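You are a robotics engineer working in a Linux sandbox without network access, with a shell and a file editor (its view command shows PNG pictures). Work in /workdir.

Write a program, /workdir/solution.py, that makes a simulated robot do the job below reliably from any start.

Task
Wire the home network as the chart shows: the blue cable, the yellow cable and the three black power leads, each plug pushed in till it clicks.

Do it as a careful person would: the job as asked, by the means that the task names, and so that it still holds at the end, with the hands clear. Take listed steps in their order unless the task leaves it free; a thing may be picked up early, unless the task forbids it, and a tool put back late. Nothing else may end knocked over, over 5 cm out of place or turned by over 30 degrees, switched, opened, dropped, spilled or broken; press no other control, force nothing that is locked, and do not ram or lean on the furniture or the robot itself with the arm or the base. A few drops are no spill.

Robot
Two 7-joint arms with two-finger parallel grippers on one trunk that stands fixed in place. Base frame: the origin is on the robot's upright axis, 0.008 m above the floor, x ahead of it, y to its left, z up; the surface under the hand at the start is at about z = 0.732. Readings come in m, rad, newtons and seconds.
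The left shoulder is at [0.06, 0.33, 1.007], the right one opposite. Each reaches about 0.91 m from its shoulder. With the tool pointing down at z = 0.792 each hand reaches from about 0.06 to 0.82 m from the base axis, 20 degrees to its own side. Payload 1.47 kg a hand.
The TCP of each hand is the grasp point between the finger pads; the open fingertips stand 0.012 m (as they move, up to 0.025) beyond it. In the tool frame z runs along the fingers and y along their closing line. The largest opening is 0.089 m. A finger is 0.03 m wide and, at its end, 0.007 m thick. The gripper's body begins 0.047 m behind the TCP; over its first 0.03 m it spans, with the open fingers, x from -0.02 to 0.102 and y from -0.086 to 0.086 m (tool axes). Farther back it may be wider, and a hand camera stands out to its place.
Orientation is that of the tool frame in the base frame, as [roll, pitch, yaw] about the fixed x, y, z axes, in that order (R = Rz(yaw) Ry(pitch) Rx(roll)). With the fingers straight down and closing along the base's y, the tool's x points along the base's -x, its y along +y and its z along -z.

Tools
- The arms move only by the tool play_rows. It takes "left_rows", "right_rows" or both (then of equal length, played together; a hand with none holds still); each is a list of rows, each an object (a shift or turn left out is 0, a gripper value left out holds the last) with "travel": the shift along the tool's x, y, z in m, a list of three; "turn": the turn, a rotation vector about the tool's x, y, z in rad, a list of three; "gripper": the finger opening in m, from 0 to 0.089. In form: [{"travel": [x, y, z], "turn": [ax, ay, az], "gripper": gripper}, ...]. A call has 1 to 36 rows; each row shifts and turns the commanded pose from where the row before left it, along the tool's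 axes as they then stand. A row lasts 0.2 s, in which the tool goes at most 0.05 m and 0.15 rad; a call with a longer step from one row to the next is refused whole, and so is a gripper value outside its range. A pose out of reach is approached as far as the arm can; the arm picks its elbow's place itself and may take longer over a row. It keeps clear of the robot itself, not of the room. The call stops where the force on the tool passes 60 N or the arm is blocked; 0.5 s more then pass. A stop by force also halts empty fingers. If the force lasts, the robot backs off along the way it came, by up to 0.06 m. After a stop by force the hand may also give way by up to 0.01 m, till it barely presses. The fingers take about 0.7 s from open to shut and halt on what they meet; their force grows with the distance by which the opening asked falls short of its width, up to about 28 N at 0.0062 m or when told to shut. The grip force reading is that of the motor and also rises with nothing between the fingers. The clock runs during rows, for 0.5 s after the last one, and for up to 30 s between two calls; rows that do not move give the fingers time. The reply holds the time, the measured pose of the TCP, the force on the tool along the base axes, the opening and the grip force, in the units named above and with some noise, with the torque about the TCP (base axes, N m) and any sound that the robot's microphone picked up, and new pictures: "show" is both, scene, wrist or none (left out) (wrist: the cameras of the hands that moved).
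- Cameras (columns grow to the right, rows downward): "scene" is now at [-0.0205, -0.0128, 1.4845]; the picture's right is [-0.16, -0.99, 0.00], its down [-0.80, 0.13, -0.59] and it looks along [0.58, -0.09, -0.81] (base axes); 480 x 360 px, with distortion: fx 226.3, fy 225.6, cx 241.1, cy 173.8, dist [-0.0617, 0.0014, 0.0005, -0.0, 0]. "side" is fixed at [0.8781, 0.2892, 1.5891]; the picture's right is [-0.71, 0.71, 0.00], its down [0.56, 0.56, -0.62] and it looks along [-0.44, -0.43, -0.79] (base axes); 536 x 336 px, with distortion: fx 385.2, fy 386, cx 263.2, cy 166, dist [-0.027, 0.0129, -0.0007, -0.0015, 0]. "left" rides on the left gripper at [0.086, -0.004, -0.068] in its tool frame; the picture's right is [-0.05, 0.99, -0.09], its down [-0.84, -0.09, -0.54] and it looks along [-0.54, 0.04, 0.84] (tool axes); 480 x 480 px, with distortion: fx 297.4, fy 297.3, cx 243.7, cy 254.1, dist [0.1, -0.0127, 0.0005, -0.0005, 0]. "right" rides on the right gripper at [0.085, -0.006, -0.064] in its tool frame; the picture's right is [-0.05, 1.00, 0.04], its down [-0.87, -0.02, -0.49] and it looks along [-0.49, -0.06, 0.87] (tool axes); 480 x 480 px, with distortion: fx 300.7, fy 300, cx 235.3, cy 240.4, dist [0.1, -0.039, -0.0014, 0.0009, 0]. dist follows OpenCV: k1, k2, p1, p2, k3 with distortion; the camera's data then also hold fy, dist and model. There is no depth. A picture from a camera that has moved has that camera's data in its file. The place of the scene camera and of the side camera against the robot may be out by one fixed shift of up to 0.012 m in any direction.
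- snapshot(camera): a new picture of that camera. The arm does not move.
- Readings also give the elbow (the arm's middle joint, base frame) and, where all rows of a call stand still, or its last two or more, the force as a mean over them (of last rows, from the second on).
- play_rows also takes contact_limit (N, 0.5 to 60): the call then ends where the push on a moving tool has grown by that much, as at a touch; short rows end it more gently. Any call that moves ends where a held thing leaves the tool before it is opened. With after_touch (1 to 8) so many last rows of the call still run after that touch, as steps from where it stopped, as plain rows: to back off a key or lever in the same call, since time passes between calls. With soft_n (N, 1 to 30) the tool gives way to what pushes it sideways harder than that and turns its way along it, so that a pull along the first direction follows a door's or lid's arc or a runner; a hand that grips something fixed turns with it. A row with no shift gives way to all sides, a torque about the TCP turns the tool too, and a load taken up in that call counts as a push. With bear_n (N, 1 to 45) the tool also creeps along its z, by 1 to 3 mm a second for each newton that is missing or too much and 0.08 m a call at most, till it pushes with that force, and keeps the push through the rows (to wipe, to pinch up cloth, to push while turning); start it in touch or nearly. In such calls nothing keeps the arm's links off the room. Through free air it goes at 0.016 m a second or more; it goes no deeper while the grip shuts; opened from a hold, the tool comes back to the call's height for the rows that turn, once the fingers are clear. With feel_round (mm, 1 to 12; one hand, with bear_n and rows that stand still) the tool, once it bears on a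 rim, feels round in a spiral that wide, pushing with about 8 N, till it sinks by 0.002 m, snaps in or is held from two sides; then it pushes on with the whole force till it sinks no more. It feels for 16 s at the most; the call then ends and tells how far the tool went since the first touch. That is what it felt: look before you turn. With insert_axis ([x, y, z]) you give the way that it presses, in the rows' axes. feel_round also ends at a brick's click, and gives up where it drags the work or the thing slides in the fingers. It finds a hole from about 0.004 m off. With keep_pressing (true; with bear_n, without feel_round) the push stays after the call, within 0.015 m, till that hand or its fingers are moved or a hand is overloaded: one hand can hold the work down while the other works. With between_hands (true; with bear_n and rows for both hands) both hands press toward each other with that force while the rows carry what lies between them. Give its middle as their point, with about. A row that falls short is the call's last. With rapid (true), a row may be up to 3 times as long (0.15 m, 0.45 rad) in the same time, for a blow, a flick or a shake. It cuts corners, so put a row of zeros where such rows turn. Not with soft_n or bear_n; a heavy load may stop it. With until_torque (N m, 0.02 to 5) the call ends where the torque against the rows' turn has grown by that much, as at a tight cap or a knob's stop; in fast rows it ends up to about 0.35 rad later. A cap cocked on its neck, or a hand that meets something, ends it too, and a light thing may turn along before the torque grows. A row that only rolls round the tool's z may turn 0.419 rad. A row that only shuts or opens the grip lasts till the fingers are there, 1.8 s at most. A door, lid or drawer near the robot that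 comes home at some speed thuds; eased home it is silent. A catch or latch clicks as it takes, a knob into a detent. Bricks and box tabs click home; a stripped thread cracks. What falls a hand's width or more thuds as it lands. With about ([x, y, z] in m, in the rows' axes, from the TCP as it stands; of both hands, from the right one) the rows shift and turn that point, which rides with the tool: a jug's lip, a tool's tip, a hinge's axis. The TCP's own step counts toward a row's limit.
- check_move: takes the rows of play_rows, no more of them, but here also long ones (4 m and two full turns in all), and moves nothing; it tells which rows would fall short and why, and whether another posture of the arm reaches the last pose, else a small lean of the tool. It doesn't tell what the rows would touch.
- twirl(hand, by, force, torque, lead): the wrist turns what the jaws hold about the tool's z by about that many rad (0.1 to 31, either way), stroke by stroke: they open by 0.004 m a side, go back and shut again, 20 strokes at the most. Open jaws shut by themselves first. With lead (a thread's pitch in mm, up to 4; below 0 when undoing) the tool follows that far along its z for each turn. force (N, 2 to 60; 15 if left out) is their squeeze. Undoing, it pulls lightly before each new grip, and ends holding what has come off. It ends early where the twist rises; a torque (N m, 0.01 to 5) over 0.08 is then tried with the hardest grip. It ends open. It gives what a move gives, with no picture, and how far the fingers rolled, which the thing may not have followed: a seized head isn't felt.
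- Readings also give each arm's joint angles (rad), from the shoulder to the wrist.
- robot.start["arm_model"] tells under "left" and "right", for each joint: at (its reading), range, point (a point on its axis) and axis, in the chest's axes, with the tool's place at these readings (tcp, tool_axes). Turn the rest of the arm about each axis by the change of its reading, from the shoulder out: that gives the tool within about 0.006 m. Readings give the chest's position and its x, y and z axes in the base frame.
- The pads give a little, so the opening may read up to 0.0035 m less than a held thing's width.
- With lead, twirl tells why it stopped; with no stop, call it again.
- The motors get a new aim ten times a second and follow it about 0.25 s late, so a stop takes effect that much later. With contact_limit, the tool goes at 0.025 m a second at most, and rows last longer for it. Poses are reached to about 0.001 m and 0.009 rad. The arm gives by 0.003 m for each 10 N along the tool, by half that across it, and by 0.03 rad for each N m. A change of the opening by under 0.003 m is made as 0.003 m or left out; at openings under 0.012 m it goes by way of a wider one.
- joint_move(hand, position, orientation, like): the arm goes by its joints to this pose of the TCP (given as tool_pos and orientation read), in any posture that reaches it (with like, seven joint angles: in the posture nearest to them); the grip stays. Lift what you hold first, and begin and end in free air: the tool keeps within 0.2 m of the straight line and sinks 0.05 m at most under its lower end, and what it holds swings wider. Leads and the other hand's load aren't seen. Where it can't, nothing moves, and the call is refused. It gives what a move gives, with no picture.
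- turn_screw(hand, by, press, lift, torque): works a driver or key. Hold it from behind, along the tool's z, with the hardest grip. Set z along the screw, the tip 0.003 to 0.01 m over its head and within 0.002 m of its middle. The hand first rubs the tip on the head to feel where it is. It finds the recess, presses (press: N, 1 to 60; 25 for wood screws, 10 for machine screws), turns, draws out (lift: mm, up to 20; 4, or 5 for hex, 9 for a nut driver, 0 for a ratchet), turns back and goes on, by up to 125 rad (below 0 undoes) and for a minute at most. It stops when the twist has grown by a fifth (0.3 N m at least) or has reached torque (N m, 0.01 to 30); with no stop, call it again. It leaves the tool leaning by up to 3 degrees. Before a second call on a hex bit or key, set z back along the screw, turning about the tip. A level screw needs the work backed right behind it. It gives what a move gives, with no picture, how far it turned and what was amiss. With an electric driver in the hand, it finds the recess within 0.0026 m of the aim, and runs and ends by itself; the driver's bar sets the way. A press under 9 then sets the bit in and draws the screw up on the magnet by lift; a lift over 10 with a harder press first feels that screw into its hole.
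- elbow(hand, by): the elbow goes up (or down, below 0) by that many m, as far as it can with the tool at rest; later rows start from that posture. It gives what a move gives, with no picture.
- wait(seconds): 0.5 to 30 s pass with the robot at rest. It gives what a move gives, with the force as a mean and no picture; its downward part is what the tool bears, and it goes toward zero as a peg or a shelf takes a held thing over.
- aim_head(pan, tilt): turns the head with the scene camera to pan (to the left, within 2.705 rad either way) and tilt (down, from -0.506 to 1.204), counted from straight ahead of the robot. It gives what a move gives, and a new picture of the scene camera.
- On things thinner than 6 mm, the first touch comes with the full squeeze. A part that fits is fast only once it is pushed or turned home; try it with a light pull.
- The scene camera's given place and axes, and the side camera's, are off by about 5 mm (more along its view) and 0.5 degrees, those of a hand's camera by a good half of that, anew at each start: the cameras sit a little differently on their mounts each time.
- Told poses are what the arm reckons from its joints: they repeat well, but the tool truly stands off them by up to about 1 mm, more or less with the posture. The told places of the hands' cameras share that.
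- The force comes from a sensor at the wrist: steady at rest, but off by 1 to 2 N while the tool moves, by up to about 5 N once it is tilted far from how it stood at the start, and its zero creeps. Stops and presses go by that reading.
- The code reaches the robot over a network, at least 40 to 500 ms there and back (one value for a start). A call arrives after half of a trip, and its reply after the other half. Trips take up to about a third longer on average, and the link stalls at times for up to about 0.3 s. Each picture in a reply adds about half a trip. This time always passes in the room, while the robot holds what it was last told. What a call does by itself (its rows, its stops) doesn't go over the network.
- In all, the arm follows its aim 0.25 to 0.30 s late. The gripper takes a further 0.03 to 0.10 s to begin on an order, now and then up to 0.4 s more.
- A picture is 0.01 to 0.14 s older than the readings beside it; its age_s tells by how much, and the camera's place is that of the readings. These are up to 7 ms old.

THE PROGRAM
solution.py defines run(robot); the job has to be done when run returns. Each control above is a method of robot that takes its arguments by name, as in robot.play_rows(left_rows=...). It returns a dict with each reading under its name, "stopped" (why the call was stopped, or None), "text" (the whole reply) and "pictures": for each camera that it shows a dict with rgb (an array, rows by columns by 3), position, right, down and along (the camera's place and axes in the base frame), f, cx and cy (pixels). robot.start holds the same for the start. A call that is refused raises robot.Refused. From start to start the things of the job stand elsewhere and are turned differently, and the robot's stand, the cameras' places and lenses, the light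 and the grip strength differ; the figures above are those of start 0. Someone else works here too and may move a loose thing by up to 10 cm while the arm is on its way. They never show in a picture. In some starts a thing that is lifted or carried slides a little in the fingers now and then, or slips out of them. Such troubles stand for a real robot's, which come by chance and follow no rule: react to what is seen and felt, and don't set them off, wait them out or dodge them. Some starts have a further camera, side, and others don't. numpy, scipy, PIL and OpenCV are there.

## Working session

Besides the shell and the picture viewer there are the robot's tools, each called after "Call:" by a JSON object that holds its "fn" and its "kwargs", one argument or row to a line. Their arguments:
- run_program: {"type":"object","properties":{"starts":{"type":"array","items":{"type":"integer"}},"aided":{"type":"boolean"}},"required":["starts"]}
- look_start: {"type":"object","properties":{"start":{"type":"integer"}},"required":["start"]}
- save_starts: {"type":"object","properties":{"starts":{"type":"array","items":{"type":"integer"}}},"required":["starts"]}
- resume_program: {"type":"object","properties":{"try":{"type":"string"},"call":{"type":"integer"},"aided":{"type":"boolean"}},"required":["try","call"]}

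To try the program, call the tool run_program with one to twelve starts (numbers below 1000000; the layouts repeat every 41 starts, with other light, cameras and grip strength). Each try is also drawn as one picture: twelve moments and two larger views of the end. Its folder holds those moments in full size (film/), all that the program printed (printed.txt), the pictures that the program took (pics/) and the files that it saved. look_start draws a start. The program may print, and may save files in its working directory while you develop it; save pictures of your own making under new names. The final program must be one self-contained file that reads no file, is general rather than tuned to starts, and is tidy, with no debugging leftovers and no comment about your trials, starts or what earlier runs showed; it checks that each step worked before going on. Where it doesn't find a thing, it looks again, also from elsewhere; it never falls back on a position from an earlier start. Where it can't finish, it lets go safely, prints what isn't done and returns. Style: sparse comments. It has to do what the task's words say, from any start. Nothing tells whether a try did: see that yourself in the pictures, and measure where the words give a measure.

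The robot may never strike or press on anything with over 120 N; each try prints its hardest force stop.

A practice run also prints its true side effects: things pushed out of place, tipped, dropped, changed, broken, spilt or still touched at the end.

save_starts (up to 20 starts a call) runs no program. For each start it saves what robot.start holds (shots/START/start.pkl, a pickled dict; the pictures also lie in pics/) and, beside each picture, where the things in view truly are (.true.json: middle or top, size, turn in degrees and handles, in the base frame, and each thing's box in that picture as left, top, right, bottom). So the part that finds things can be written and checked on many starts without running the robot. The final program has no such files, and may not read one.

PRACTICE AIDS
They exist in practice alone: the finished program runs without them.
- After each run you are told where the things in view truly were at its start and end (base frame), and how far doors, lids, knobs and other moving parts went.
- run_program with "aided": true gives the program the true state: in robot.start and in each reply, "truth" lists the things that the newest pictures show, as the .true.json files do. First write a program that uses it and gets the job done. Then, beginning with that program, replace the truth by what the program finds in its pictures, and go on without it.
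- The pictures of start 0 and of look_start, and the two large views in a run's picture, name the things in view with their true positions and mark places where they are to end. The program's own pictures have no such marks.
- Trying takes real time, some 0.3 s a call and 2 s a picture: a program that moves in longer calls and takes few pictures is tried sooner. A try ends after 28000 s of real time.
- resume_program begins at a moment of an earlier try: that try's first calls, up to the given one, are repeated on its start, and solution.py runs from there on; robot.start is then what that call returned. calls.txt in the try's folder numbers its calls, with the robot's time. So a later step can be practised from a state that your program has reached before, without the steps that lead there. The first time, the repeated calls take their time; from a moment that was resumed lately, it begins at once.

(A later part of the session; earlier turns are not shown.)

```bash
cd /workdir/dev; cat p7_job.py | head -520
```

```text
# ---------------------------------------------------------------- the job

class Wiring:
    def __init__(self, robot):
        self.arms = Arms(robot)
        self.bench = None
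        self.sockets = np.zeros((len(SOCKET_Y), 3))
        self.links = []
        self.plugs = [Plug(colour, end=end) for colour in ['black'] * 3 + ['yellow', 'blue'] for end in HANDS]
        self.leads = Leads(self.plugs)
        self.views, self.mirages, self.visits, self.grasps = [], [], [], []
        self.hold, self.pops = None, 0

    # ---- getting about

    def camera(self, hand, along, out, up, tilt):
        return stance(self.bench.point(along, out, up), self.bench.yaw, tilt, of=self.arms.eye[hand])

    def aside(self, hand):
        return self.camera(hand, 0.35 - SIDE[hand] * 0.55, 0.24, 0.29, 0.0)

    def over(self, hand, goal, height=0.115):
        """A way to the goal that keeps the hand high, and away from the devices while it turns."""
        start, ends = self.arms.now[hand], []
        turning = abs(goal[3] - start[3]) > 0.3
        for one in (start, goal):
            _, out, up = self.bench.coordinates(one[:3])
            high = self.arms.in_reach(hand, moved(one, UP * max(0, height - up)))
            ends.append([high, moved(high, self.bench.out * max(0, 0.09 - out) * turning)])
        way = [start] + ends[0] + ends[1][::-1] + [goal]
        return [b for a, b in zip(way, way[1:]) if np.abs(a - b).max() > 0.001][:-1] + [goal]

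    def look(self, goals):
        goals = {hand: self.arms.in_reach(hand, goal) for hand, goal in goals.items()}
        if not self.arms.move({hand: self.over(hand, goal) for hand, goal in goals.items()}, opening=OPEN, look=True):
            for hand, goal in goals.items():
                self.arms.guarded(hand, self.over(hand, goal), 0.02, 15)
        return [paint(self.arms.view(hand), self.bench) for hand in goals]

    def look_closely(self, hand, point):
        """Three views of a point, by this hand if it reaches far enough."""
        along, out, up = self.bench.coordinates(point)

        def goals():
            return [self.camera(hand, along + SIDE[hand] * aside, np.clip(out + nearer, 0.075, 0.33), up + 0.188, tilt)
                    for aside, nearer, tilt in ((-0.07, 0.08, -0.05), (0.07, 0.08, -0.05), (0, -0.02, -0.22))]
        if self.arms.stretch(hand, np.array(goals())).max() > 1.03:
            hand = self.nearest_hand(point)
        self.park(OTHER[hand])
        return [self.look({hand: goal})[0] for goal in goals()]

    def park(self, *hands):
        ways = {hand: self.over(hand, self.aside(hand)) for hand in hands
                if np.abs(self.aside(hand) - self.arms.now[hand]).max() > 0.03}
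        if ways and not self.arms.move(ways):
            for hand in ways:
                if np.linalg.norm((self.aside(hand) - self.arms.now[hand])[:3]) > 0.15:
                    dbg('RESET', hand)
                    self.arms.reset(hand)
                    self.arms.move({hand: [self.aside(hand)]})

    def withdraw(self, hand):
        """Takes the empty hand up. A cord that has caught on the fingers is shed by moving them."""
        arms = self.arms
        arms.move({hand: [backed(arms.now[hand], 0.035)]}, step=0.02)
        top = moved(arms.now[hand], UP * max(0.005, 0.115 - self.bench.coordinates(arms.now[hand][:3])[2]))
        for opening in (0, OPEN, PINCH):
            if arms.guarded(hand, [arms.in_reach(hand, top, 0.34)], 0.02, 7):
                return
            dbg('SNARED', arms.force(hand))
            arms.grip(hand, opening)

    def taken(self):
        return [self.bench.coordinates(self.sockets[plug.socket])[0] for plug in self.plugs if plug.seated]

    def nearest_hand(self, point):
        """The nearer hand, unless the point is too near its shoulder."""
        stretch = {hand: self.arms.stretch(hand, stance(point, 0.0, of=TIP)) for hand in HANDS}
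        near, far = sorted(HANDS, key=stretch.get)
        return far if stretch[near] < 0.255 and stretch[far] < 1.02 else near

    # ---- getting to know the place

    def find_devices(self):
        for hand in HANDS:
            self.arms.ease(hand)
        for x, y, z, tilt in ((0.36, 0.25, 1.04, 0.1), (0.42, 0.2, 1.08, 0.15), (0.32, 0.3, 1.1, 0.1)):
            self.arms.move({hand: [stance(np.array([x, SIDE[hand] * y - 0.03, z]), 0.0, tilt)] for hand in HANDS},
                           opening=OPEN, look=True)
            for hand in HANDS:
                self.arms.calibrate(hand)
            row, match = find_row([self.arms.view(hand) for hand in HANDS])
            dbg('row', row, match)
            if match > 0.25:
                self.bench = Bench(row, row[2] - SOCKET_HEIGHT)
                if self.measure_sockets():
                    return
        raise Stuck('the devices were not found')

    def measure_sockets(self):
        matches = np.zeros(len(SOCKET_Y))
        for devices in ((0, 2), (1, 3)):
            readings = {hand: [] for hand in HANDS}
            for aside, *rest in ((-0.04, 0.15, 0.14, 0.42), (0, 0.105, 0.195, 0.1), (0.04, 0.15, 0.14, 0.42)):
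                self.look({hand: self.camera(hand, aside - SOCKET_Y[SOCKET_DEVICE == device].mean(), *rest)
                           for hand, device in zip(HANDS, devices)})
                for hand in HANDS:
                    self.arms.calibrate(hand)
                    readings[hand].append(self.arms.reading)
            for hand, device in zip(HANDS, devices):
                views, own = [self.arms.view(hand, reading) for reading in readings[hand]], SOCKET_DEVICE == device
                self.sockets[own], matches[own] = find_sockets(views, self.bench.row, device)
        x, y, z = self.sockets.T
        line = np.polyfit(y, x, 1)
        dbg('sockets', matches, (np.polyval(line, y) - x) * 1000, (z - z.mean()) * 1000, np.diff(y) * -1000)
        if matches.mean() < 0.7 or np.abs(np.polyval(line, y) - x).max() > 0.004 or np.ptp(z) > 0.007:
            return False
        row = np.array([np.polyval(line, y[0]), y[0], z.mean(), -np.arctan(line[0])])
        self.bench = Bench(row, row[2] - SOCKET_HEIGHT)
        return True

    def read_links(self):
        readings = []
        for hand, along, out in (('left', 0.3, 0.15), ('left', 0.38, 0.17), ('left', 0.24, 0.13),
                                 ('right', 0.46, 0.13), ('right', 0.38, 0.15), ('right', 0.32, 0.19)):
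            self.park(OTHER[hand])
            links = read_chart(self.look({hand: self.camera(hand, along, out, 0.27, 0.85)})[0], self.bench.row)
            dbg('chart', links)
            if links:
                readings.append(sorted(links, key=lambda link: link[1:]))
                if readings.count(readings[-1]) > 1:
                    break
        if not readings:
            raise Stuck('the chart could not be read')
        self.links = max(readings, key=readings.count)

    def touch_table(self):
        """Finds the table's height with the fingers, at a bare spot for each hand."""
        heights = []
        for hand in HANDS:
            self.park(OTHER[hand])
            spots = self.bench.point(*lattice(0.35 - SIDE[hand] * np.arange(0.1, 0.38, 0.02),
                                              np.arange(0.07, 0.25, 0.01), [0]).T)
            stances = stance(spots, self.bench.yaw, of=TIP)
            cost = crowding(self.views, np.c_[spots, stances[:, 3]]) + self.arms.strain(hand, stances)
            down = stances[cost.argmin()]
            self.arms.move({hand: self.over(hand, moved(down, UP * 0.025))}, opening=0.015)
            self.arms.guarded(hand, [moved(down, UP * 0.005)], 0.004, 5)
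            if not self.arms.guarded(hand, [moved(down, UP * -0.007)], 0.001, 3.5):
                heights.append(self.arms.now[hand][2] - TIP[2] - 0.0006)
            dbg('touch', hand, heights, self.bench.table, self.arms.reading[hand + '_contact_force'])
            self.withdraw(hand)
        heights = [h for h in heights if abs(h - self.bench.table) < 0.005 and h < min(heights) + 0.0022]
        if heights:
            self.bench = Bench(self.bench.row, np.mean(heights))

    # ---- finding plugs

    def loose(self, colour=None):
        return [plug for plug in self.plugs if not plug.seated and colour in (None, plug.colour)]

    def survey(self):
        """Looks over the table, checks the seated plugs and finds the loose ones."""
        bench, self.views, widened, pops = self.bench, [], False, self.unchecked_pops()
        for aside, *rest in ((0.35, 0.27, 0.27, -0.15), (0.15, 0.27, 0.27, -0.15),
                             (0.15, 0.21, 0.25, 0.05), (0.35, 0.21, 0.25, 0.05)):
            self.views += self.look({hand: self.camera(hand, 0.35 - SIDE[hand] * aside, *rest) for hand in HANDS})
        self.check_seats(pops)
        for colour in filter(self.loose, KINDS):
            plugs, found = self.loose(colour), []
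            for least, region, steep in SEARCHES:
                if sum(one.match > 0.5 for one in found) < len(plugs):
                    if region[0] > 0 and not widened:
                        self.views, widened = self.views + self.look({'right': self.aside('right')}), True
                    more = find_plugs(self.views, colour, bench.grid(*region), steep=steep)
                    found = distinct(found + [one for one in more if one.match > min(0.7, least + self.distrust(one))])
            self.identify(plugs, found)
            dbg('survey', colour, np.round([f.match for f in found[:9]], 2), [tell(self, p) for p in plugs])
        for plug in self.loose():
            if plug.home is None and plug.match:
                plug.home = bench.coordinates(plug.place)[0]
            if plug.match and plug.match > 0.5 + self.distrust(plug):
                plug.trusted = plug.pose
        self.leads.check_lengths()
        for hand in HANDS:
            self.arms.ease(hand)

    def identify(self, plugs, found):
        """Tells the found plugs apart. One that stays lost takes a doubtful find, for a closer look to decide."""
        lost = [plug for plug in plugs if plug.pose is not None and not plug.match]
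        for pair in follow(plugs, found, self.bench):
            dbg('MIX', [tell(self, p) for p in pair])
            self.leads.mix(*pair)
        doubtful = [one for one in found if all(one.pose is not plug.pose for plug in plugs)]
        for plug, one in zip([plug for plug in lost if not plug.match], doubtful):
            plug.pose, plug.match = one.pose, one.match
            dbg('DOUBTFUL')

    def distrust(self, found):
        """Dark things beyond the free table look like plugs, and so do some on it that a closer look has ruled out."""
        _, out, up = self.bench.coordinates(found.place)
        beyond = self.bench.margin(found.place) < 0.003 or out < 0.002 and up < 0.02
        return 0.3 * (beyond and found.colour == 'black') + 0.2 * count_near(self.mirages, found.place, 0.008)

    def unchecked_pops(self):
        return self.arms.sounds.count('pop') - self.pops

    def check_seats(self, pops):
        """After the sound of a plug coming out, sees which socket is empty."""
        shown = {plug: in_socket(self.views, self.bench, plug.colour, self.sockets[plug.socket])
                 for plug in self.plugs if plug.seated}
        for plug in sorted(shown, key=shown.get)[:pops]:
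            dbg('UNSEATED', plug.socket, {p.socket: round(v, 2) for p, v in shown.items()})
            plug.seated = shown[plug] > 0.3
        self.pops += pops

    def inspect(self, hand, plug):
        """Measures a plug from close by. Returns the views, and whether they show it."""
        along, out, up = self.bench.coordinates(plug.place)
        up = up if plug.match else 0.007
        views = self.look_closely(hand, self.bench.point(along, out, up))
        near = span(0.016, 0.002)
        grid = self.bench.point(along + near, out + near[:, None], up)
        alike = [other for other in self.plugs if other.colour == plug.colour and other.pose is not None]
        found = [one for one in find_plugs(views, plug.colour, grid, close=True, steep=True)
                 if one.match > 0.3 and plug is min(alike, key=lambda known: np.linalg.norm(one.place - known.place))]
        if not found:
            dbg('inspect: none')
            self.mirages.append(plug.place)
            return views, False
        best = max(found, key=lambda one: one.match - 20 * np.linalg.norm((one.place - plug.place)[:2]))
        raw = best.pose.copy()  # dbg
        settle(views, self.bench, best)
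        plug.pose, plug.match = best.pose, best.match
        dbg('inspect', tell(self, plug, True), 'raw', round((raw[2] - self.bench.table) * 1000, 1), raw[4:])
        return views, True

    def haul_up(self, colour):
        """Draws back a cord of this colour that runs over the table's edge. Tells whether there was one."""
        edge = np.r_[lattice([-0.092], np.arange(0.0, 0.296, 0.002), [0.003]),
                     lattice(np.arange(-0.092, 0.85, 0.002), [0.296], [0.003])]
        spots = self.bench.point(*edge.T)
        shown = known_mean(seen(self.views, colour, spots)) * (np.abs(edge[:, 0] - 0.8) > 0.015)
        for plug in self.loose(colour):
            if plug.match:
                shown[np.linalg.norm(spots - plug.place, axis=1) < 0.1] = 0
        k = shown.argmax()
        dbg('haul', colour, edge[k], shown[k])
        if shown[k] > 0.4:
            inward, along = self.bench.point(MIDDLE, 0.05, 0) - spots[k], np.clip(edge[k, 0], 0.1, 0.61)
            hanging, arc = KINDS[colour].length - 0.33, np.array([0, 0.8, 1.5])
            way = self.bench.point(along + np.copysign(max(hanging, 0.21), MIDDLE - along) * np.sin(arc),
                                   np.linspace(0.29 - 0.85 * hanging, 0.21 - 0.45 * hanging, 3), hanging * np.cos(arc))
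            self.drag(colour, np.r_[spots[k], np.arctan2(inward[1], inward[0])], way, 1.5)
        return shown[k] > 0.4

    # ---- taking and laying down

    def reaches_socket(self, hand, plug, yaw, tilt):
        mouth = self.sockets[plug.socket] + self.bench.out * 0.012
        at = np.atleast_2d(stance(mouth, yaw, tilt, of=TIP))
        return (self.arms.stretch(hand, at) < 1) & (clearance(self.bench, [], at, 0.015, 0.0) > 0)

    def hand_for(self, plug):
        """The hand that best reaches both the plug and its socket, else the one nearest the plug."""
        effort = {}
        for hand in HANDS:
            stretch = self.arms.stretch(hand, stance(plug.place, plug.pose[3], 0.25, of=TIP))
            if stretch < 1 and self.reaches_socket(hand, plug, self.bench.yaw, 0.25)[0]:
                effort[hand] = stretch + (SIDE[hand] * wrap(plug.pose[3] - self.bench.yaw) < -0.5)
        return min(effort, key=effort.get) if effort else self.nearest_hand(plug.place)

    def choose_grasp(self, hand, plug, views, to_use):
        """The best way to take the plug that the arm reaches, if there is one."""
        arms, bench, grasps = self.arms, self.bench, []
        up = bench.coordinates(plug.place)[2]
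        floor = up - plug.kind.half[2] if up > 0.06 else 0.0
        for way in (by_sides, by_ends):
            width, stances, ready, cost = way(plug, bench.table + floor)
            stances = within_wrist(hand, bench, stances)
            gap = clearance(bench, self.taken(), stances, width + PLAY, floor - 0.006 if floor else 0.074)
            ready &= self.reaches_socket(hand, plug, stances[:, 3] - wrap(plug.pose[3] - bench.yaw), stances[:, 4])
            blocked = clutter(views, stances, width + PLAY, plug)
            cost = (cost + 8 * blocked + 0.7 * (to_use & ~ready) + np.interp(gap, [-0.003, 0, 0.008], [0.85, 0.25, 0])
                    + arms.strain(hand, stances) + 0.3 * count_near(self.grasps, stances[:, :3], 0.007))
            able = (gap > (-0.003 if way is by_ends else 0.002)) & (arms.stretch(hand, stances) < 1.03)
            grasps += [Grasp(stances[k], width, way is by_ends, bool(ready[k]), blocked[k], cost[k])
                       for k in np.flatnonzero(able & np.isfinite(cost))]
        while grasps:
            best = min(grasps, key=lambda grasp: grasp.cost)
            if arms.reaches(hand, self.over(hand, best.stance)):
                dbg('grasp', best.stance[3:], 'cost %.2f ready %d blocked %.3f width %.3f' % (best.cost, best.ready, best.clutter, best.width))
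                return best
            dbg('UNREACHABLE', best.stance)
            wrists = in_room(np.array([[0, 0, -0.15]]), np.array([one.stance for one in [best] + grasps]))[:, 0]
            grasps = list(itertools.compress(grasps, np.linalg.norm(wrists[1:] - wrists[0], axis=1) > 0.025))
        return None

    def misses(self, plug):
        return count_near(self.visits, plug.place, 0.012)

    def fetch(self, plug, to_use):
        """Takes a plug in hand; where it can't be got at, shifts it instead. Tells whether it is held."""
        unsure, misses = len(self.leads.partners(plug)) > 1, self.misses(plug)
        hand = self.hand_for(plug) if to_use and not (unsure or misses or plug.rolls) else self.nearest_hand(plug.place)
        dbg('FETCH' if to_use else 'SHIFT', hand, tell(self, plug), 'socket', plug.socket, 'tries', plug.tries, 'unsure' * unsure)
        views, found = self.inspect(hand, plug)
        if not found:
            self.uncover(plug, views)
            return False
        self.park(OTHER[hand])
        self.arms.swing_elbow(hand)
        grasp = self.choose_grasp(hand, plug, views, to_use)
        self.visits.append(plug.place)
        awkward = not grasp or grasp.clutter > 0.13 or self.bench.margin(plug.place) < 0
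        if not grasp or plug.caught or misses % 3 == (0 if awkward else 2):
            if self.tow(plug, views, 0.14 if grasp and misses < 2 else 0.3) or not grasp:
                return False
        if self.pick(hand, plug, grasp):
            self.visits.pop()
            if unsure and hand == plug.end:
                self.tug()
                self.park(OTHER[hand])
        return self.hold is not None

    def reach_round(self, hand, plug, grasp):
        """Brings the open fingers round a plug, if it is still in its place. Tells how far they fell short."""
        arms, goal = self.arms, grasp.stance
        self.grasps.append(goal[:3])
        way = arms.begin_turn(hand, self.over(hand, backed(goal, 0.042)))
        if not arms.move({hand: way}, 0.03, grasp.width + PLAY, look=True):
            return np.inf
        view, at_rest = paint(arms.view(hand), self.bench), arms.force(hand)
        pose, match = climb(lambda poses: outline_match([view], plug.colour, poses, 0.0015),
                            plug.pose, [0.0007, 0.0007, 0, 0.03, 0, 0], 1)
        dbg('hover', match, (pose - plug.pose)[:4] * 1000)
        if match < 0.4 * plug.match or np.linalg.norm(pose[:3] - plug.place) > 0.004:
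            dbg('MOVED', match, (pose - plug.pose)[:4] * 1000)
            return np.inf
        for above, step, force in ((0.014, 0.005, 6), (0, 0.002, 5), (0, 0.002, 5)):
            arms.guarded(hand, [backed(goal, above)], step, force)
            short = np.linalg.norm(arms.now[hand][:3] - goal[:3])
            if short < 0.002 or np.linalg.norm(arms.force(hand) - at_rest) > 3:
                break
        return short

    def pick(self, hand, plug, grasp):
        arms, round_nose = self.arms, plug.colour == 'black'
        short = self.reach_round(hand, plug, grasp)
        spare = arms.grip(hand, 0) - grasp.width if short < 0.005 else -1
        dbg('pick short %.4f spare %.4f' % (short, spare), arms.force(hand), arms.reading[hand + '_grasp_force'])
        least, most = (-0.018 if plug.steep else -0.003, 0.014) if grasp.endwise else (-0.003, 0.0055)
        if not least < spare < most:
            if plug.match < 0.5 and -1 < spare < least:
                self.mirages.append(plug.place)
            arms.grip(hand, grasp.width + PLAY)
            self.withdraw(hand)
            return False
        square = -0.0009 < spare < 0.0016 or round_nose and spare > 0.004
        (point, tool), (yaw, tilt, lean) = tool_pose(arms.reading, hand), grasp.stance[3:]
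        if not grasp.endwise:
            tilt = np.clip(np.arctan(-(plug.axis @ tool[:, 2]) / (plug.axis @ tool[:, 0])), -0.55, 0.6)
            plug.pose[2] = max(plug.pose[2], self.bench.table + plug.kind.half[2] + spare / 2 * (spare > 0.0016))
            plug.rolls = 0 if round_nose or square else (1, 1, -1, -1)[plug.tries % 4]
        elif plug.rolls:
            tilt, plug.rolls = -tilt, plug.rolls - np.sign(plug.rolls)
        if grasp.endwise: dbg('END', plug.rolls)  # dbg
        self.hold = Hold(hand, plug, grasp, (plug.tip - point) @ tool * [1, grasp.endwise, 1],
                         yaw - self.bench.yaw - wrap(plug.pose[3] - self.bench.yaw), tilt, lean,
                         grasp.ready and square and short < 0.004)
        arms.guarded(hand, [backed(arms.now[hand], 0.028)], 0.008, 12)
        return self.holding()

    def holding(self):
        if self.hold and self.arms.opening(self.hold.hand) < min(0.009, 0.75 * self.hold.grasp.width):
            dbg('LOST', self.arms.opening(self.hold.hand))
            self.release()
        return self.hold is not None

    def release(self):
        hold, self.hold = self.hold, None
        self.arms.grip(hold.hand, max(hold.grasp.width + PLAY, self.arms.opening(hold.hand) + 0.006))
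        self.withdraw(hold.hand)

    def held(self):
        """The held plug's tip and yaw; its pose is brought up to date."""
        hold, now = self.hold, self.arms.now[self.hold.hand]
        tip, yaw, kind = now[:3] + tool_axes(*now[3:]) @ hold.tip, now[3] - hold.turn, hold.plug.kind
        hold.plug.pose = hold.plug.trusted = np.r_[tip - heading(yaw) * (kind.half[0] + kind.nose), yaw, 0, 0]
        return tip, yaw

    def carry(self, *goals):
        """Carries the held plug through the stances; if its cord catches, tries once more from higher up."""
        for height in (CARRY_HEIGHT, 2 * CARRY_HEIGHT):
            if self.holding():
                arms, hand = self.arms, self.hold.hand
                way = self.over(hand, goals[0], height + self.hold.tip[2]) + list(goals[1:])
                arrived = arms.guarded(hand, way, 0.03, 9)
                if not arrived:
                    dbg('SNAG', tell(self, self.hold.plug), self.arms.force(hand))
                    arms.guarded(hand, [moved(arms.now[hand], 0.012 * unit(arms.force(hand)))], 0.004, 25)
                self.held()
                if arrived:
                    return self.holding()
        return False

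    def astray(self, hand, plug):
        """Whether the hand has to be turned half round to take the plug, and can't get to the socket like that."""
        return (SIDE[hand] * wrap(plug.pose[3] - self.bench.yaw) < -0.5
                and not self.reaches_socket(hand, plug, self.bench.yaw + np.pi, -0.12)[0])

    def lay_down(self, clear_of=None):
        """Lays the held plug on a bare spot: out of another plug's way, else where a hand can go on to its socket."""
        arms, hold, bench = self.arms, self.hold, self.bench
        plug, yaw = hold.plug, self.held()[1]
        near, next_hand = plug.place, self.nearest_hand(self.sockets[plug.socket])
        if clear_of and crosses(clear_of, plug):
            dbg('UNCROSS')
            near = near + 0.08 * heading(clear_of.pose[3] + np.copysign(np.pi / 2, wrap(clear_of.pose[3] - yaw)))
        elif self.astray(next_hand, plug) and not hold.grasp.endwise:
            dbg('ASTRAY')
            near, yaw = near - SIDE[next_hand] * 0.18 * bench.along, bench.yaw + SIDE[next_hand] * 0.45
        along, out, turn = lattice(np.arange(-0.03, 0.77, 0.015), np.arange(0.08, 0.265, 0.01), span(0.5, 0.5)).T
        yaws = bench.yaw + np.clip(yaw - bench.yaw + turn, -1.9, 1.9)
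        places = bench.point(along, out, 0.003)
        tips = places + heading(yaws) * (plug.kind.half[0] + plug.kind.nose) + UP * (plug.kind.half[2] - 0.0025)
        stances, way = hold.at(tips, yaws), places - near
        cost = np.linalg.norm(way, axis=1) + np.maximum(0, -way @ heading(yaw)) + 0.06 * np.abs(turn)
        cost += 2 * arms.strain(hold.hand, stances + np.r_[UP * 0.04, 0, 0, 0], 0.955)
        cost += clearance(bench, self.taken(), stances, 0.04) < 0.004
        cost += SIDE[hold.hand] * (stances[:, 3] - bench.yaw) < -0.5
        cost += 3 * np.maximum(0, 0.08 + 0.05 * ramp(np.abs(yaws - bench.yaw), 1.0, 1.8) - out)
        tails = places - TAIL * heading(yaws)
        cost += 5 * np.maximum(0, 0.03 - bench.margin(tails)) + 0.1 * (SIDE[next_hand] * (yaws - bench.yaw) < -0.4)
        if clear_of:
            cost += under_cord(bench, clear_of, places, 0.025)
        else:
            cost += arms.strain(next_hand, stance(places, yaws, 0.1, of=TIP), 0.88)
        partners = [other for other in self.leads.partners(plug) if other.match]
        cost += sum(far_end_cost(bench, plug, other, places) for other in partners)
        for far in [tails] + [other.place for other in partners]:
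            cost += sum(0.1 * covers(places, far, one.place) for one in self.loose() if one.match and one is not plug)
        best = np.argsort(cost)[:700]
        crowd = crowding(self.views, np.c_[places, yaws][best])
        k = best[(cost[best] + 4 * crowd).argmin()]
        dbg('lay down', along[k], out[k], yaws[k], 'crowd', crowd[(cost[best] + 4 * crowd).argmin()])
        if self.carry(moved(stances[k], UP * 0.02)):
            arms.guarded(hold.hand, [stances[k]], 0.003, 4)
        self.set_down()

    def set_down(self):
        """Lowers a held plug onto whatever is under it, clear of the devices, and lets go."""
        if not self.hold:
            return
        arms, hold = self.arms, self.hold
        _, out, up = self.bench.coordinates(self.held()[0])
        if up > 0.018:
            clear = moved(arms.now[hold.hand], self.bench.out * max(0, 0.04 - out))
            arms.guarded(hold.hand, [clear], 0.004, 25)
            arms.guarded(hold.hand, [moved(clear, UP * (hold.plug.kind.half[2] - up))], 0.003, 6)
            self.held()
        self.release()

    # ---- shifting a plug that can't be got at

    def uncover(self, plug, views):
        """A plug that isn't seen may lie under another cable, where it last was; its cord then draws it out."""
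        if plug.match < 0.5 and plug.trusted is not None:
            looked_there, plug.pose = np.linalg.norm(plug.place - plug.trusted[:3]) < 0.03, plug.trusted
            if looked_there and occupied(views, plug.place + span(0.008, 0.002)[:, None] * plug.axis).mean() > 0.6:
                self.tow(plug, views, 0.14)

    def tow(self, plug, close_views, longest):
        """Drags a plug to a freer place by its cord, a caught one out from under the cords that cross it.

        Tells whether there was a place to take the cord.
        """
        bench, views = self.bench, close_views + self.views
        further = plug.caught * min(0.25, abs((plug.place - self.sockets[plug.socket]) @ bench.along))
        plug.caught = False
        cord = trace_cord(views, bench, plug, longest + further / 2)[2:]
        if not len(cord):
            return False
        hand = self.nearest_hand(plug.place)
        stances = cord_grasps(hand, bench, cord)
        leash = np.linalg.norm(cord[:, :3] - plug.place, axis=1)
        cost = np.abs(leash - 0.8 * further) + 2 * clutter(views, stances + np.r_[UP * 0.002, 0, 0, 0], PINCH)
        cost += clearance(bench, self.taken(), stances, PINCH) < 0.004
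        cost += (bench.margin(cord[:, :3]) < 0.018) + self.arms.strain(hand, stances)
        cost += 0.1 * count_near(self.grasps, cord[:, :3], 0.012)
        k = cost.argmin()
        dbg('tow cord', len(cord), 'leash', leash[k], 'cost', cost[k], bench.coordinates(cord[k, :3]))
        if cost[k] > 0.6:
            return False
        self.grasps.append(cord[k, :3])
        way = cord[k, :3] - plug.place
        turn, travel = lattice(span(1.2, 0.1), np.arange(0.04, 0.095, 0.01) + 0.4 * further).T
        yaws = np.arctan2(way[1], way[0]) + turn
        places = np.r_[plug.place[:2], bench.table + 0.003] + heading(yaws) * travel[:, None]
        ends = places + heading(yaws) * leash[k]
        along, out, _ = bench.coordinates(ends)
        cost = (travel + 0.03 * np.abs(turn) + 1.5 * crowding(views, np.c_[places, yaws])
                + 4 * np.maximum(0, 0.075 - bench.coordinates(places)[1])
                + 10 * np.maximum(0, np.maximum(np.abs(out - 0.15) - 0.08, np.abs(along - 0.35) - 0.39)))
        j = cost.argmin()
        dbg('tow to', bench.coordinates(places[j]), along[j], out[j], turn[j], cost[j])
        return self.drag(plug.colour, cord[k], ends[[j]] + UP * 0.012)

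    def drag(self, colour, spot, way, swing=0.3):
        """Pinches a cord near the spot (x, y, z, heading) and draws it along the way. Tells whether it got at it."""
        bench, arms, hand = self.bench, self.arms, self.nearest_hand(spot[:3])
        if clearance(bench, self.taken(), cord_grasps(hand, bench, spot[None]), PINCH)[0] < 0.004:
            hand = OTHER[hand]
        spot, match = fit_cord(self.look_closely(hand, spot[:3]), bench, colour, spot, swing)
        pinch = cord_grasps(hand, bench, spot[None])[0]
        dbg('cord', bench.coordinates(spot[:3]), spot[3], match)
        if match < 0.35 or clearance(bench, self.taken(), pinch[None], PINCH)[0] < 0:
            return False
```

```bash
cd /workdir/dev; sed -n 520,770p p7_job.py
```

```text
            return False
        x, y, _ = way[0] - spot[:3]
        yaw = pinch[3] + wrap(np.arctan2(y, x) - spot[3]) / 2 - bench.yaw
        yaw = bench.yaw + SIDE[hand] * max(-0.5, SIDE[hand] * yaw)
        if arms.move({hand: self.over(hand, backed(pinch, 0.04))}, 0.03, PINCH):
            if arms.guarded(hand, [backed(pinch, 0.004)], 0.004, 6):
                arms.guarded(hand, [backed(pinch, -0.003)], 0.001, 3.5)
            arms.move({hand: [backed(arms.now[hand], 0.0003)]})
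            width = arms.grip(hand, 0)
            dbg('pinch', width, arms.now[hand][2] - pinch[2], arms.force(hand))
            if width > 0.0015:
                arms.guarded(hand, [backed(pinch, 0.015), *stance(way, yaw, of=TIP)], 0.012, 8)
                arms.guarded(hand, [backed(arms.now[hand], pinch[2] + 0.007 - arms.now[hand][2])], 0.004, 5)
            arms.grip(hand, PINCH + 0.006)
        self.withdraw(hand)
        return True

    # ---- telling the black leads apart

    def tug(self):
        """Draws the held plug outward, while the other hand watches, till it shows which far plug is on its cord."""
        bench, hold, leads = self.bench, self.hold, self.leads
        plug, watcher, length = hold.plug, OTHER[hold.hand], hold.plug.kind.length
        others = [other for other in self.loose(plug.colour) if other.end != plug.end and other.match]
        middle = np.mean([bench.coordinates(other.place)[0] for other in others] + [0.35 - SIDE[watcher] * 0.3])
        grid = bench.grid(middle - 0.28, middle + 0.28, 0.004, 0.32, 0.007)

        def watch():
            if others:
                follow(others, find_plugs([paint(self.arms.view(watcher), bench)], plug.colour, grid), bench, 0.04)
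            return {other: other.place for other in others if other.match}
        self.look({watcher: self.camera(watcher, middle, 0.28, 0.32, 0.05)})
        before = watch()
        tip, yaw = self.held()
        along, out, _ = bench.coordinates(tip)
        yaw += wrap(bench.yaw + SIDE[hold.hand] * np.pi / 2 - yaw)
        far = [other.place for other in leads.partners(plug) if other.home]
        outward, out = -SIDE[hold.hand], np.clip(out, 0.08, 0.16)
        for tip in bench.point(np.arange(along, 0.35 + outward * 0.54, outward * 0.02), out, 0.035):
            if far and np.linalg.norm(far - tip, axis=1).max() < length - 0.02:
                continue
            arrived = self.arms.guarded(hold.hand, [hold.at(tip, yaw)], 0.01, 6)
            self.held()
            if not self.holding():
                return
            now = watch()
            leads.check_lengths()
            taut = [other for other in leads.partners(plug)
                    if other.match and np.linalg.norm(other.place - plug.place) > length - 0.045]
            came = {other: (now[other] - before[other]) @ bench.along * outward for other in now if other in before}
            drawn = [other for other in taut if (came.get(other, 0) > 0.045 if arrived else other.seated)]
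            dbg('tug', arrived, tell(self, plug), [(tell(self, o), round(came.get(o, 0) * 1000), round(np.linalg.norm(o.place - plug.place) * 1000)) for o in others], len(leads.orders))
            if len(drawn) == 1:
                leads.join(plug, drawn[0])
            if not arrived or len(leads.partners(plug)) == 1:
                dbg('PAIRS', [(tell(self, a), tell(self, b)) for a, b in leads.pairs()[:3]], len(leads.orders))
                return

    # ---- plugging in

    def before_socket(self, out, up=0.0):
        """The stance for the held plug's tip, nose up by as much as the arm will give under the push."""
        return self.hold.at(self.sockets[self.hold.plug.socket] + self.bench.out * out + UP * up, self.bench.yaw, 0.02)

    def depth(self):
        return (self.sockets[self.hold.plug.socket] - self.held()[0]) @ self.bench.out

    def bear(self, force, pitches=(), **options):
        """Presses the plug toward its socket, giving way sideways. Rocking it through pitches frees it if it wedges."""
        arms, hand = self.arms, self.hold.hand
        axes = self.bench.axes @ tool_axes(*arms.now[hand][3:])
        give = self.bench.axes @ arms.force(hand) * [0.0001, 0, 0.0002] @ axes
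        turns = rocking(axes, np.maximum(pitches, -0.1 - arms.now[hand][4])) if pitches else np.zeros((4, 3))
        rows = [{'travel': (give / 6).tolist()} if 'feel_round' not in options else {}] * 6
        arms.call('play_rows', **{hand + '_rows': rows + [{'turn': turn.tolist()} for turn in turns]},
                  bear_n=force, about=self.hold.tip.tolist(), insert_axis=(-axes[1]).tolist(), **options)
        dbg('push', ('F' if options else 'R' if pitches else 'B') + str(force), 'depth %.1f' % (self.depth() * 1000), truly(self))

    def press_home(self):
        """Presses ever harder, feeling for the hole where the plug stands on its rim. Tells whether it clicked."""
        arms, nose, clicks = self.arms, self.hold.plug.kind.nose, self.arms.sounds.count('snap')

        def clicked():
            return arms.sounds.count('snap') > clicks
        arms.guarded(self.hold.hand, [self.before_socket(-nose - 0.006)], 0.002, 12)
        dbg('push', 14, 'depth %.1f' % (self.depth() * 1000), truly(self))
        entered, jams = 0.3 * nose, 0
        for rise in (0.0, 0.003, -0.003, None):
            for press in PRESSES:
                if not clicked() and entered < self.depth() < nose + 0.004:
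                    self.bear(*press)
            jams += self.depth() > entered
            if clicked() or rise is None or jams > 1 or self.depth() > nose + 0.002:
                return clicked()
            self.draw_back(0.004)
            arms.guarded(self.hold.hand, [self.before_socket(0.004, rise)], 0.003, 25)
            self.bear(12, feel_round=6)
            entered = 0.0 if 'sank' in str(arms.reading['stopped']) else 0.0018

    def draw_back(self, out):
        hand = self.hold.hand
        self.arms.move({hand: [moved(self.arms.now[hand], self.bench.out * (self.depth() + out))]}, step=0.003)

    def way_back(self):
        """Where a plug goes if it doesn't go in: to where it lay, unless its cord may shove the far end overboard."""
        hold, bench, side = self.hold, self.bench, SIDE[self.hold.plug.end]
        far = self.leads.partners(hold.plug)[0]
        if far.colour == 'black' or far.seated or far.match and bench.margin(far.place) > 0.1:
            return moved(hold.grasp.stance, UP * 0.04)
        may_turn = hold.hand == hold.plug.end and abs(hold.turn) < 1
        dbg('AWAY', may_turn)
        return hold.at(self.sockets[hold.plug.socket] + 0.1 * (bench.out - side * bench.along),
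                       bench.yaw + side * may_turn)

    def insert(self):
        """Pushes the held plug into its socket till it clicks, and lets go. Takes it back if it doesn't."""
        hold, at = self.hold, self.before_socket
        if not hold.firm or not self.reaches_socket(hold.hand, hold.plug, *at(0)[3:5])[0]:
            return
        if self.carry(at(0.08, 0.02), at(0.012, 0.018), at(0.008)):
            self.arms.guarded(hold.hand, [at(0.004)], 0.003, 10)
            dbg('before', tell(self, hold.plug, True), truly(self))
            hold.plug.seated = self.press_home()
            if hold.plug.seated:
                dbg('SEATED', hold.plug.socket)
                self.release()
                return
            self.draw_back(0.03)
            self.carry(self.way_back())
        elif self.holding():
            hold.plug.caught = True
            self.carry(moved(hold.grasp.stance, UP * 0.02))
            self.set_down()

    # ---- the whole job

    def assign(self):
        """Gives each plug its socket: the leads go to the links in their order along the row."""
        free = [link for link in self.links if not any(p.seated and p.socket in link[1:] for p in self.plugs)]
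        for left, right in sorted(self.leads.pairs(), key=lambda pair: pair[1].home or 1):
            seated = {plug.socket for plug in (left, right) if plug.seated}
            link = next(one for one in (self.links if seated else free) if one[0] == left.colour and seated <= set(one))
            free = [one for one in free if one != link]
            left.socket, right.socket = link[1:]

    def turn(self, plug):
        """The order of work. Plugs that cross over go early, while the cords they may catch on are slack."""
        link = next(link for link in self.links if plug.socket in link[1:])
        side = int(-SOCKET_Y[list(link[1:])].mean() > MIDDLE)
        far = plug.end != HANDS[side]
        return side if far and plug.colour == 'black' else 2 + 2 * side + far

    def in_the_way(self, plug):
        def hinders(other):
            rides = self.turn(plug) < 2 and other.colour == 'black' and not other.shifts and crosses(plug, other)
            return rides or under_cord(self.bench, plug, other.place)
        return [other for other in self.loose() if other is not plug and plug.match and other.match
                and other.shifts < 3 and hinders(other)]

    def stranded(self, first):
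        """The plugs that lie against the plank, or may go over the table's edge by themselves or as the first moves."""
        def at_risk(plug):
            hangs = self.bench.margin(plug.place - TAIL * plug.axis) < 0.012 and plug in self.leads.partners(first)
            return hangs or self.bench.coordinates(plug.place)[1] < 0.03 or self.bench.margin(plug.place) < 0.016
        return [plug for plug in self.loose() if plug.match and plug.shifts < 6 and at_risk(plug)]

    def looped_in(self, plug):
        """Whether a network plug lies within the loop of the other network cable."""
        loop = [other for other in self.plugs if other.colour not in ('black', plug.colour)]
        return (plug.colour != 'black' and all(other.seated for other in loop)
                and any(under_cord(self.bench, other, plug.place, 0.005) for other in loop))

    def beside(self, plug):
        """The plugs that may have been in the fingers' way, once a plug has been missed."""
        return [other for other in self.loose() if other is not plug and plug.match and other.match
                and other.shifts < 3 and self.misses(plug) and np.linalg.norm(other.place - plug.place) < 0.05]

    def urgency(self, plug):
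        """A plug that keeps failing is put off, and with it the far end of a stiff cord, which would shove it."""
        ends = [plug] if plug.colour == 'black' else self.loose(plug.colour)
        rivals = sum(self.turn(other) == self.turn(plug) for other in self.in_the_way(plug))
        return (max(end.tries for end in ends) // 6, self.turn(plug), rivals,
                self.bench.coordinates(plug.place)[1] if plug.match else 1)

    def step(self):
        """Gets the next plug one step on."""
        self.assign()
        plug = min(self.loose(), key=self.urgency)
        stranded = self.stranded(plug)[:1]
        if stranded and stranded == self.loose('yellow'):     # laid down again, it would spring back
            plug = stranded.pop()
            plug.shifts += 1
        socket, others = plug.socket, stranded or self.in_the_way(plug)
        others = self.beside((others + [plug])[0]) + others
        if others:
            other = min(others, key=lambda one: one.shifts)
            other.shifts += 1
            if self.fetch(other, False):
                self.lay_down(None if other is plug else plug)
            return
        plug.tries += 1 if plug.match else 2
        if not plug.match and (self.haul_up(plug.colour) or plug.pose is None):
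            return
        plug.caught |= plug.tries == 1 and self.looped_in(plug)
        if self.fetch(plug, True):
            self.assign()
            if plug.socket == socket and len(self.leads.partners(plug)) == 1:
                self.insert()
        if self.hold:
            self.lay_down()

    def work(self):
        self.find_devices()
        self.read_links()
        self.survey()
        self.touch_table()
        for _ in range(80):
            if all(plug.tries >= 24 for plug in self.loose()):
                if not self.unchecked_pops():
                    return
            else:
                try:
                    self.step()
                except self.arms.robot.Refused as reason:
                    print('A move was refused:', reason)
                    self.set_down()
            self.survey()

    def finish(self):
        self.set_down()
        if self.bench:
            self.park(*HANDS)


def run(robot):
    job = Wiring(robot)
    for part in (job.work, job.finish):
        try:
            part()
        except Exception as reason:
            print('Stopped:', repr(reason))
    for plug in job.loose():
        print('Not done: a %s plug is not plugged in' % plug.colour)
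```

```bash
cd /workdir/dev; cat wrap.py; cat build.sh mk.sh w.sh s.sh; cat ed.py
```

```text
import pickle as _pk, time as _tm, traceback as _tb
_run = run
class _Proxy:
    def __init__(s, robot):
        s._r = robot; s.start = robot.start; s.Refused = robot.Refused; s.t0 = _tm.time(); s.n = 0; s.t = 0; s.truth = {}
        s.f = open('log.pks', 'wb'); s._put('start', {}, robot.start)
    def _put(s, name, k, r):
        r = dict(r)
        r['pictures'] = {c: {**p, 'rgb': cv2.imencode('.jpg', p['rgb'][..., ::-1], [1, 96, cv2.IMWRITE_JPEG_SAMPLING_FACTOR, cv2.IMWRITE_JPEG_SAMPLING_FACTOR_444])[1], 'jpg': 1} for c, p in (r.get('pictures') or {}).items()}
        if r.get('truth'): s.truth[s.n] = r['truth']
        tag = '/'.join(f.name for f in _tb.extract_stack()[-8:-2] if f.name not in ('call', 'move', 'run', '<module>', 'view', 'work', 'step'))
        _pk.dump((tag, name, r, k), s.f); s.f.flush()
    def __getattr__(s, name):
        def f(**k):
            r = getattr(s._r, name)(**k)
            if name == 'check_move': return r
            s.n += 1; s._put(name, k, r); s.t = r.get('t', s.t)
            if r.get('heard'): dbg('HEARD', r['heard'])
            if r.get('stopped') and 'changed by as much' not in r['stopped']: dbg('STOP', r['stopped'][:170])
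            if name == 'joint_move': dbg('JOINT_MOVE')
            for l in r['text'].split('\n'):
                if 'out of reach' in l and name != 'elbow': dbg('SHORT', l[:250])
            return r
        return f
def tell(job, p, fine=False):
    if p.pose is None: return None
    s, d, h = job.bench.coordinates(p.place) * 1000
    o = '%s%d(%d,%d,%d,%d m%.2f' % (p.colour[2], job.plugs.index(p), s, d, h, np.degrees(wrap(p.pose[3] - job.bench.yaw)), p.match)
    T = [t for n, ts in _P.truth.items() if n > _P.n - (1 if fine else 4) for t in ts if 'plug' in t['name'] and p.colour in t['name']]
    if T:
        t = min(T, key=lambda t: np.linalg.norm(t['centre'] - p.place)); a = heading(np.radians(t['yaw'] + 90))
        e = (p.place - t['centre'] + a * .0015 * (p.colour != 'black')) * 1000; ay = np.degrees(wrap(p.pose[3] - np.radians(t['yaw'] + 90)))
        if fine or np.linalg.norm(e) > 8 or abs(ay) > 20: o += ' %s %.1f %.1f %.1f %d t%d' % ('e' if np.linalg.norm(e) < 3 and abs(ay) < 6 else 'ERR', e @ a, np.cross(a, e)[2], e[2], ay, t['tilt'])
    return o + ')'
def truly(job):
    h = job.hold; b = job.bench; p, R = tool_pose(job.arms.reading, h.hand); mouth = job.sockets[h.plug.socket]
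    o = 'tip %s rot %s F %s w %.1f' % (np.round((job.held()[0] - mouth) @ b.axes.T * 1000, 1), np.round(np.degrees(job.arms.now[h.hand] - job.before_socket(0))[3:]).astype(int), np.round(job.arms.force(h.hand) @ b.axes.T).astype(int), job.arms.opening(h.hand) * 1000)
    T = [t for t in _P.truth.get(_P.n, []) if 'plug' in t['name'] and h.plug.colour in t['name']]
    if T:
        t = min(T, key=lambda t: np.linalg.norm(t['centre'] - p))
        o += ' true %s %d %d slip %d' % (np.round((t['centre'] - mouth) @ b.axes.T * 1000).astype(int), t['tilt'] - 90, t['yaw'] + 90 - np.degrees(b.yaw), ((t['centre'] - p) @ R)[0] * 1000)
    return o
def dbg(*a):
    with np.printoptions(precision=3, suppress=True, linewidth=400):
        print('[c%d t%.0f r%.0f]' % (_P.n, _P.t, _tm.time() - _P.t0), *[round(float(x), 4) if isinstance(x, float) else x for x in a], flush=True, file=_D)
_step = Wiring.step
def _logged_step(job):
    with open('state.pks', 'ab') as f:
        _pk.dump((_P.n, job.bench.row, job.bench.table, job.sockets, job.links, job.arms.shift, job.arms.cast, dict(job.arms.now),
                  [dict(vars(p)) for p in job.plugs]), f)
    if _tm.time() - _P.t0 > _LIMIT: raise Stuck('dev time limit')
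    try:
        return _step(job)
    except (Stuck, _P.Refused):
        raise
    except Exception:
        dbg('CRASH', _tb.format_exc()); _P.crashes = getattr(_P, '__dict__').get('crashes', 0) + 1
        if _P.crashes > 2: raise Stuck('crashes')
        if job.hold: job.set_down()
Wiring.step = _logged_step
_LIMIT = 3200
_BEHIND = False
def _experiment():
    def work(job):
        job.find_devices(); job.read_links(); job.survey()
        with open('state.pks', 'ab') as f:
            _pk.dump((_P.n, job.bench.row, job.bench.table, job.sockets, job.links, job.arms.shift, job.arms.cast, dict(job.arms.now), [dict(vars(p)) for p in job.plugs]), f)
        dbg('CAST', job.arms.cast, [np.round([f[0] for f in job.arms.fits[h]], 2) for h in HANDS])
        for p in job.plugs[:2] + job.plugs[6:9:2] + job.plugs[7:8]:
            if p.match: job.inspect(job.nearest_hand(p.place), p)
        job.plugs = []
    Wiring.work = work; Wiring.finish = lambda job: None
def _refuse_first():
    press, done = Wiring.press_home, {}
    def press_home(job):
        p = job.hold.plug
        if p.colour != 'black' and len(job.loose(p.colour)) == 2 and done.get(p, 0) < 2:
            done[p] = done.get(p, 0) + 1; dbg('FORCEDFAIL'); return False
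        return press(job)
    Wiring.press_home = press_home
def run(robot):
    global _P, _D, _BEHIND, _LIMIT
    _D = open('dbg.txt', 'w'); _P = _Proxy(robot)
    _refuse_first()
    _run(_P)
    print('real time %.0f' % (_tm.time() - _P.t0))
cd /workdir/dev; sh mk.sh; cat src.py wrap.py > ../solution.py; cd ..; python3 -c "import solution"
cd /workdir/dev; cat p[0-9]_*.py > src.py
#!/bin/sh
# w.sh dir from to : one line per step
awk -v a=${2:-0} -v b=${3:-99999} '{c=substr($1,3)+0; if(c>=a && c<=b) print}' /workdir/runs/$1/dbg.txt | python3 -c "
import sys,re
o=''
for l in sys.stdin:
    m=re.match(r'\[c(\d+) t(\d+) r\d+\] (\S+) ?(.*)',l.strip())
    if not m: continue
    c,t,k,r=m.groups(); w=r.split()
    if k in('FETCH','SHIFT'): o+='\nc%s %s %s %s->%s'%(c,k[0],w[0][0],w[1]+')'+('!' if 'ERR' in r else ''),w[w.index('socket')+1])
    elif k=='grasp': o+=' g%s/%s'%(w[-5],w[-3].lstrip('0'))
    elif k=='inspect' and 'ERR' in r: o+=' '+r[r.index('ERR'):r.index(')')]
    elif k=='inspect:': o+=' NONE'
    elif k=='pick' and (float(w[1])>.003 or not -.0009<float(w[3])<.0016): o+=' short%s spare%s'%(w[1],w[3])
    elif k=='width' and not -.0009<float(w[0])<.0013: o+=' width'+w[0]
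    elif k=='END': o+=' END'
    elif k=='push': o+=' %s%s:%.0f'%('p'*w[0].isdigit(),w[0],float(w[2]))
    elif k=='FEEL': o+=' F:'+w[1]
    elif k=='SEATED': o+=' OK'
    elif k=='lay': o+=' lay(%d,%d,%d c%.2f)'%(float(w[1])*1e3,float(w[2])*1e3,float(w[3])*57.3,float(w[5]))
    elif k=='tow' and w[0]=='cord': o+=' tow%s/%s'%(w[3],w[5])
    elif k=='pinch': o+=' pinch'+w[0]
    elif k=='PAIRS': o+=' PAIRS'+w[-1]
    elif k=='HEARD' and 'snap' not in r: o+=' <'+r[:12]+'>'
    elif k=='STOP' and 'sank' not in r and 'snap' not in r: o+=' STOP:'+r[9:50]
    elif k in('SNAG','LOST','MOVED','MIX','UNSEATED','shove','JOINT_MOVE','SHORT','CRASH','haul','SNARED','RESET','UNREACHABLE','AWAY','FORCEDFAIL'): o+=' '+k
print(o)
"
#!/bin/sh
# s.sh run starts... : only the steps that were not plain
r=$1; shift
for s in "$@"; do echo "== $s"; ./w.sh ${r}_start$s | sed 's/ JOINT_MOVE//g; s/ERR [-0-9. ]* t9[01] //' | grep -v -E '^c[0-9]+ F . [a-z0-9(),!-]*>[0-9]+ g1/[.0-9]* (PAIRS1 )?(p14:[-0-9]* )(F12:[0-9]* )?(R9:[0-9]* )?(B17:[0-9]* )?(B22:[0-9]* )?OK$' | grep -v -E '^c[0-9]+ [SF] . [a-z0-9(),!-]*>[0-9]+ g0/[.0-9]* (END )?(PAIRS1 )?lay\([^)]*\)$' | cut -c1-230 | tail -n +2; done
def sub(f,*pairs):
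    s=open(f).read()
    for a,b in pairs:
        if isinstance(a,tuple):
            assert s.count(a[0])==1,(f,a,s.count(a[0])); i=s.index(a[0]); j=s.index(a[1],i+1); s=s[:i]+b+s[j:]
        else:
            assert s.count(a)==1,(f,a,s.count(a)); s=s.replace(a,b)
    open(f,'w').write(s)
```

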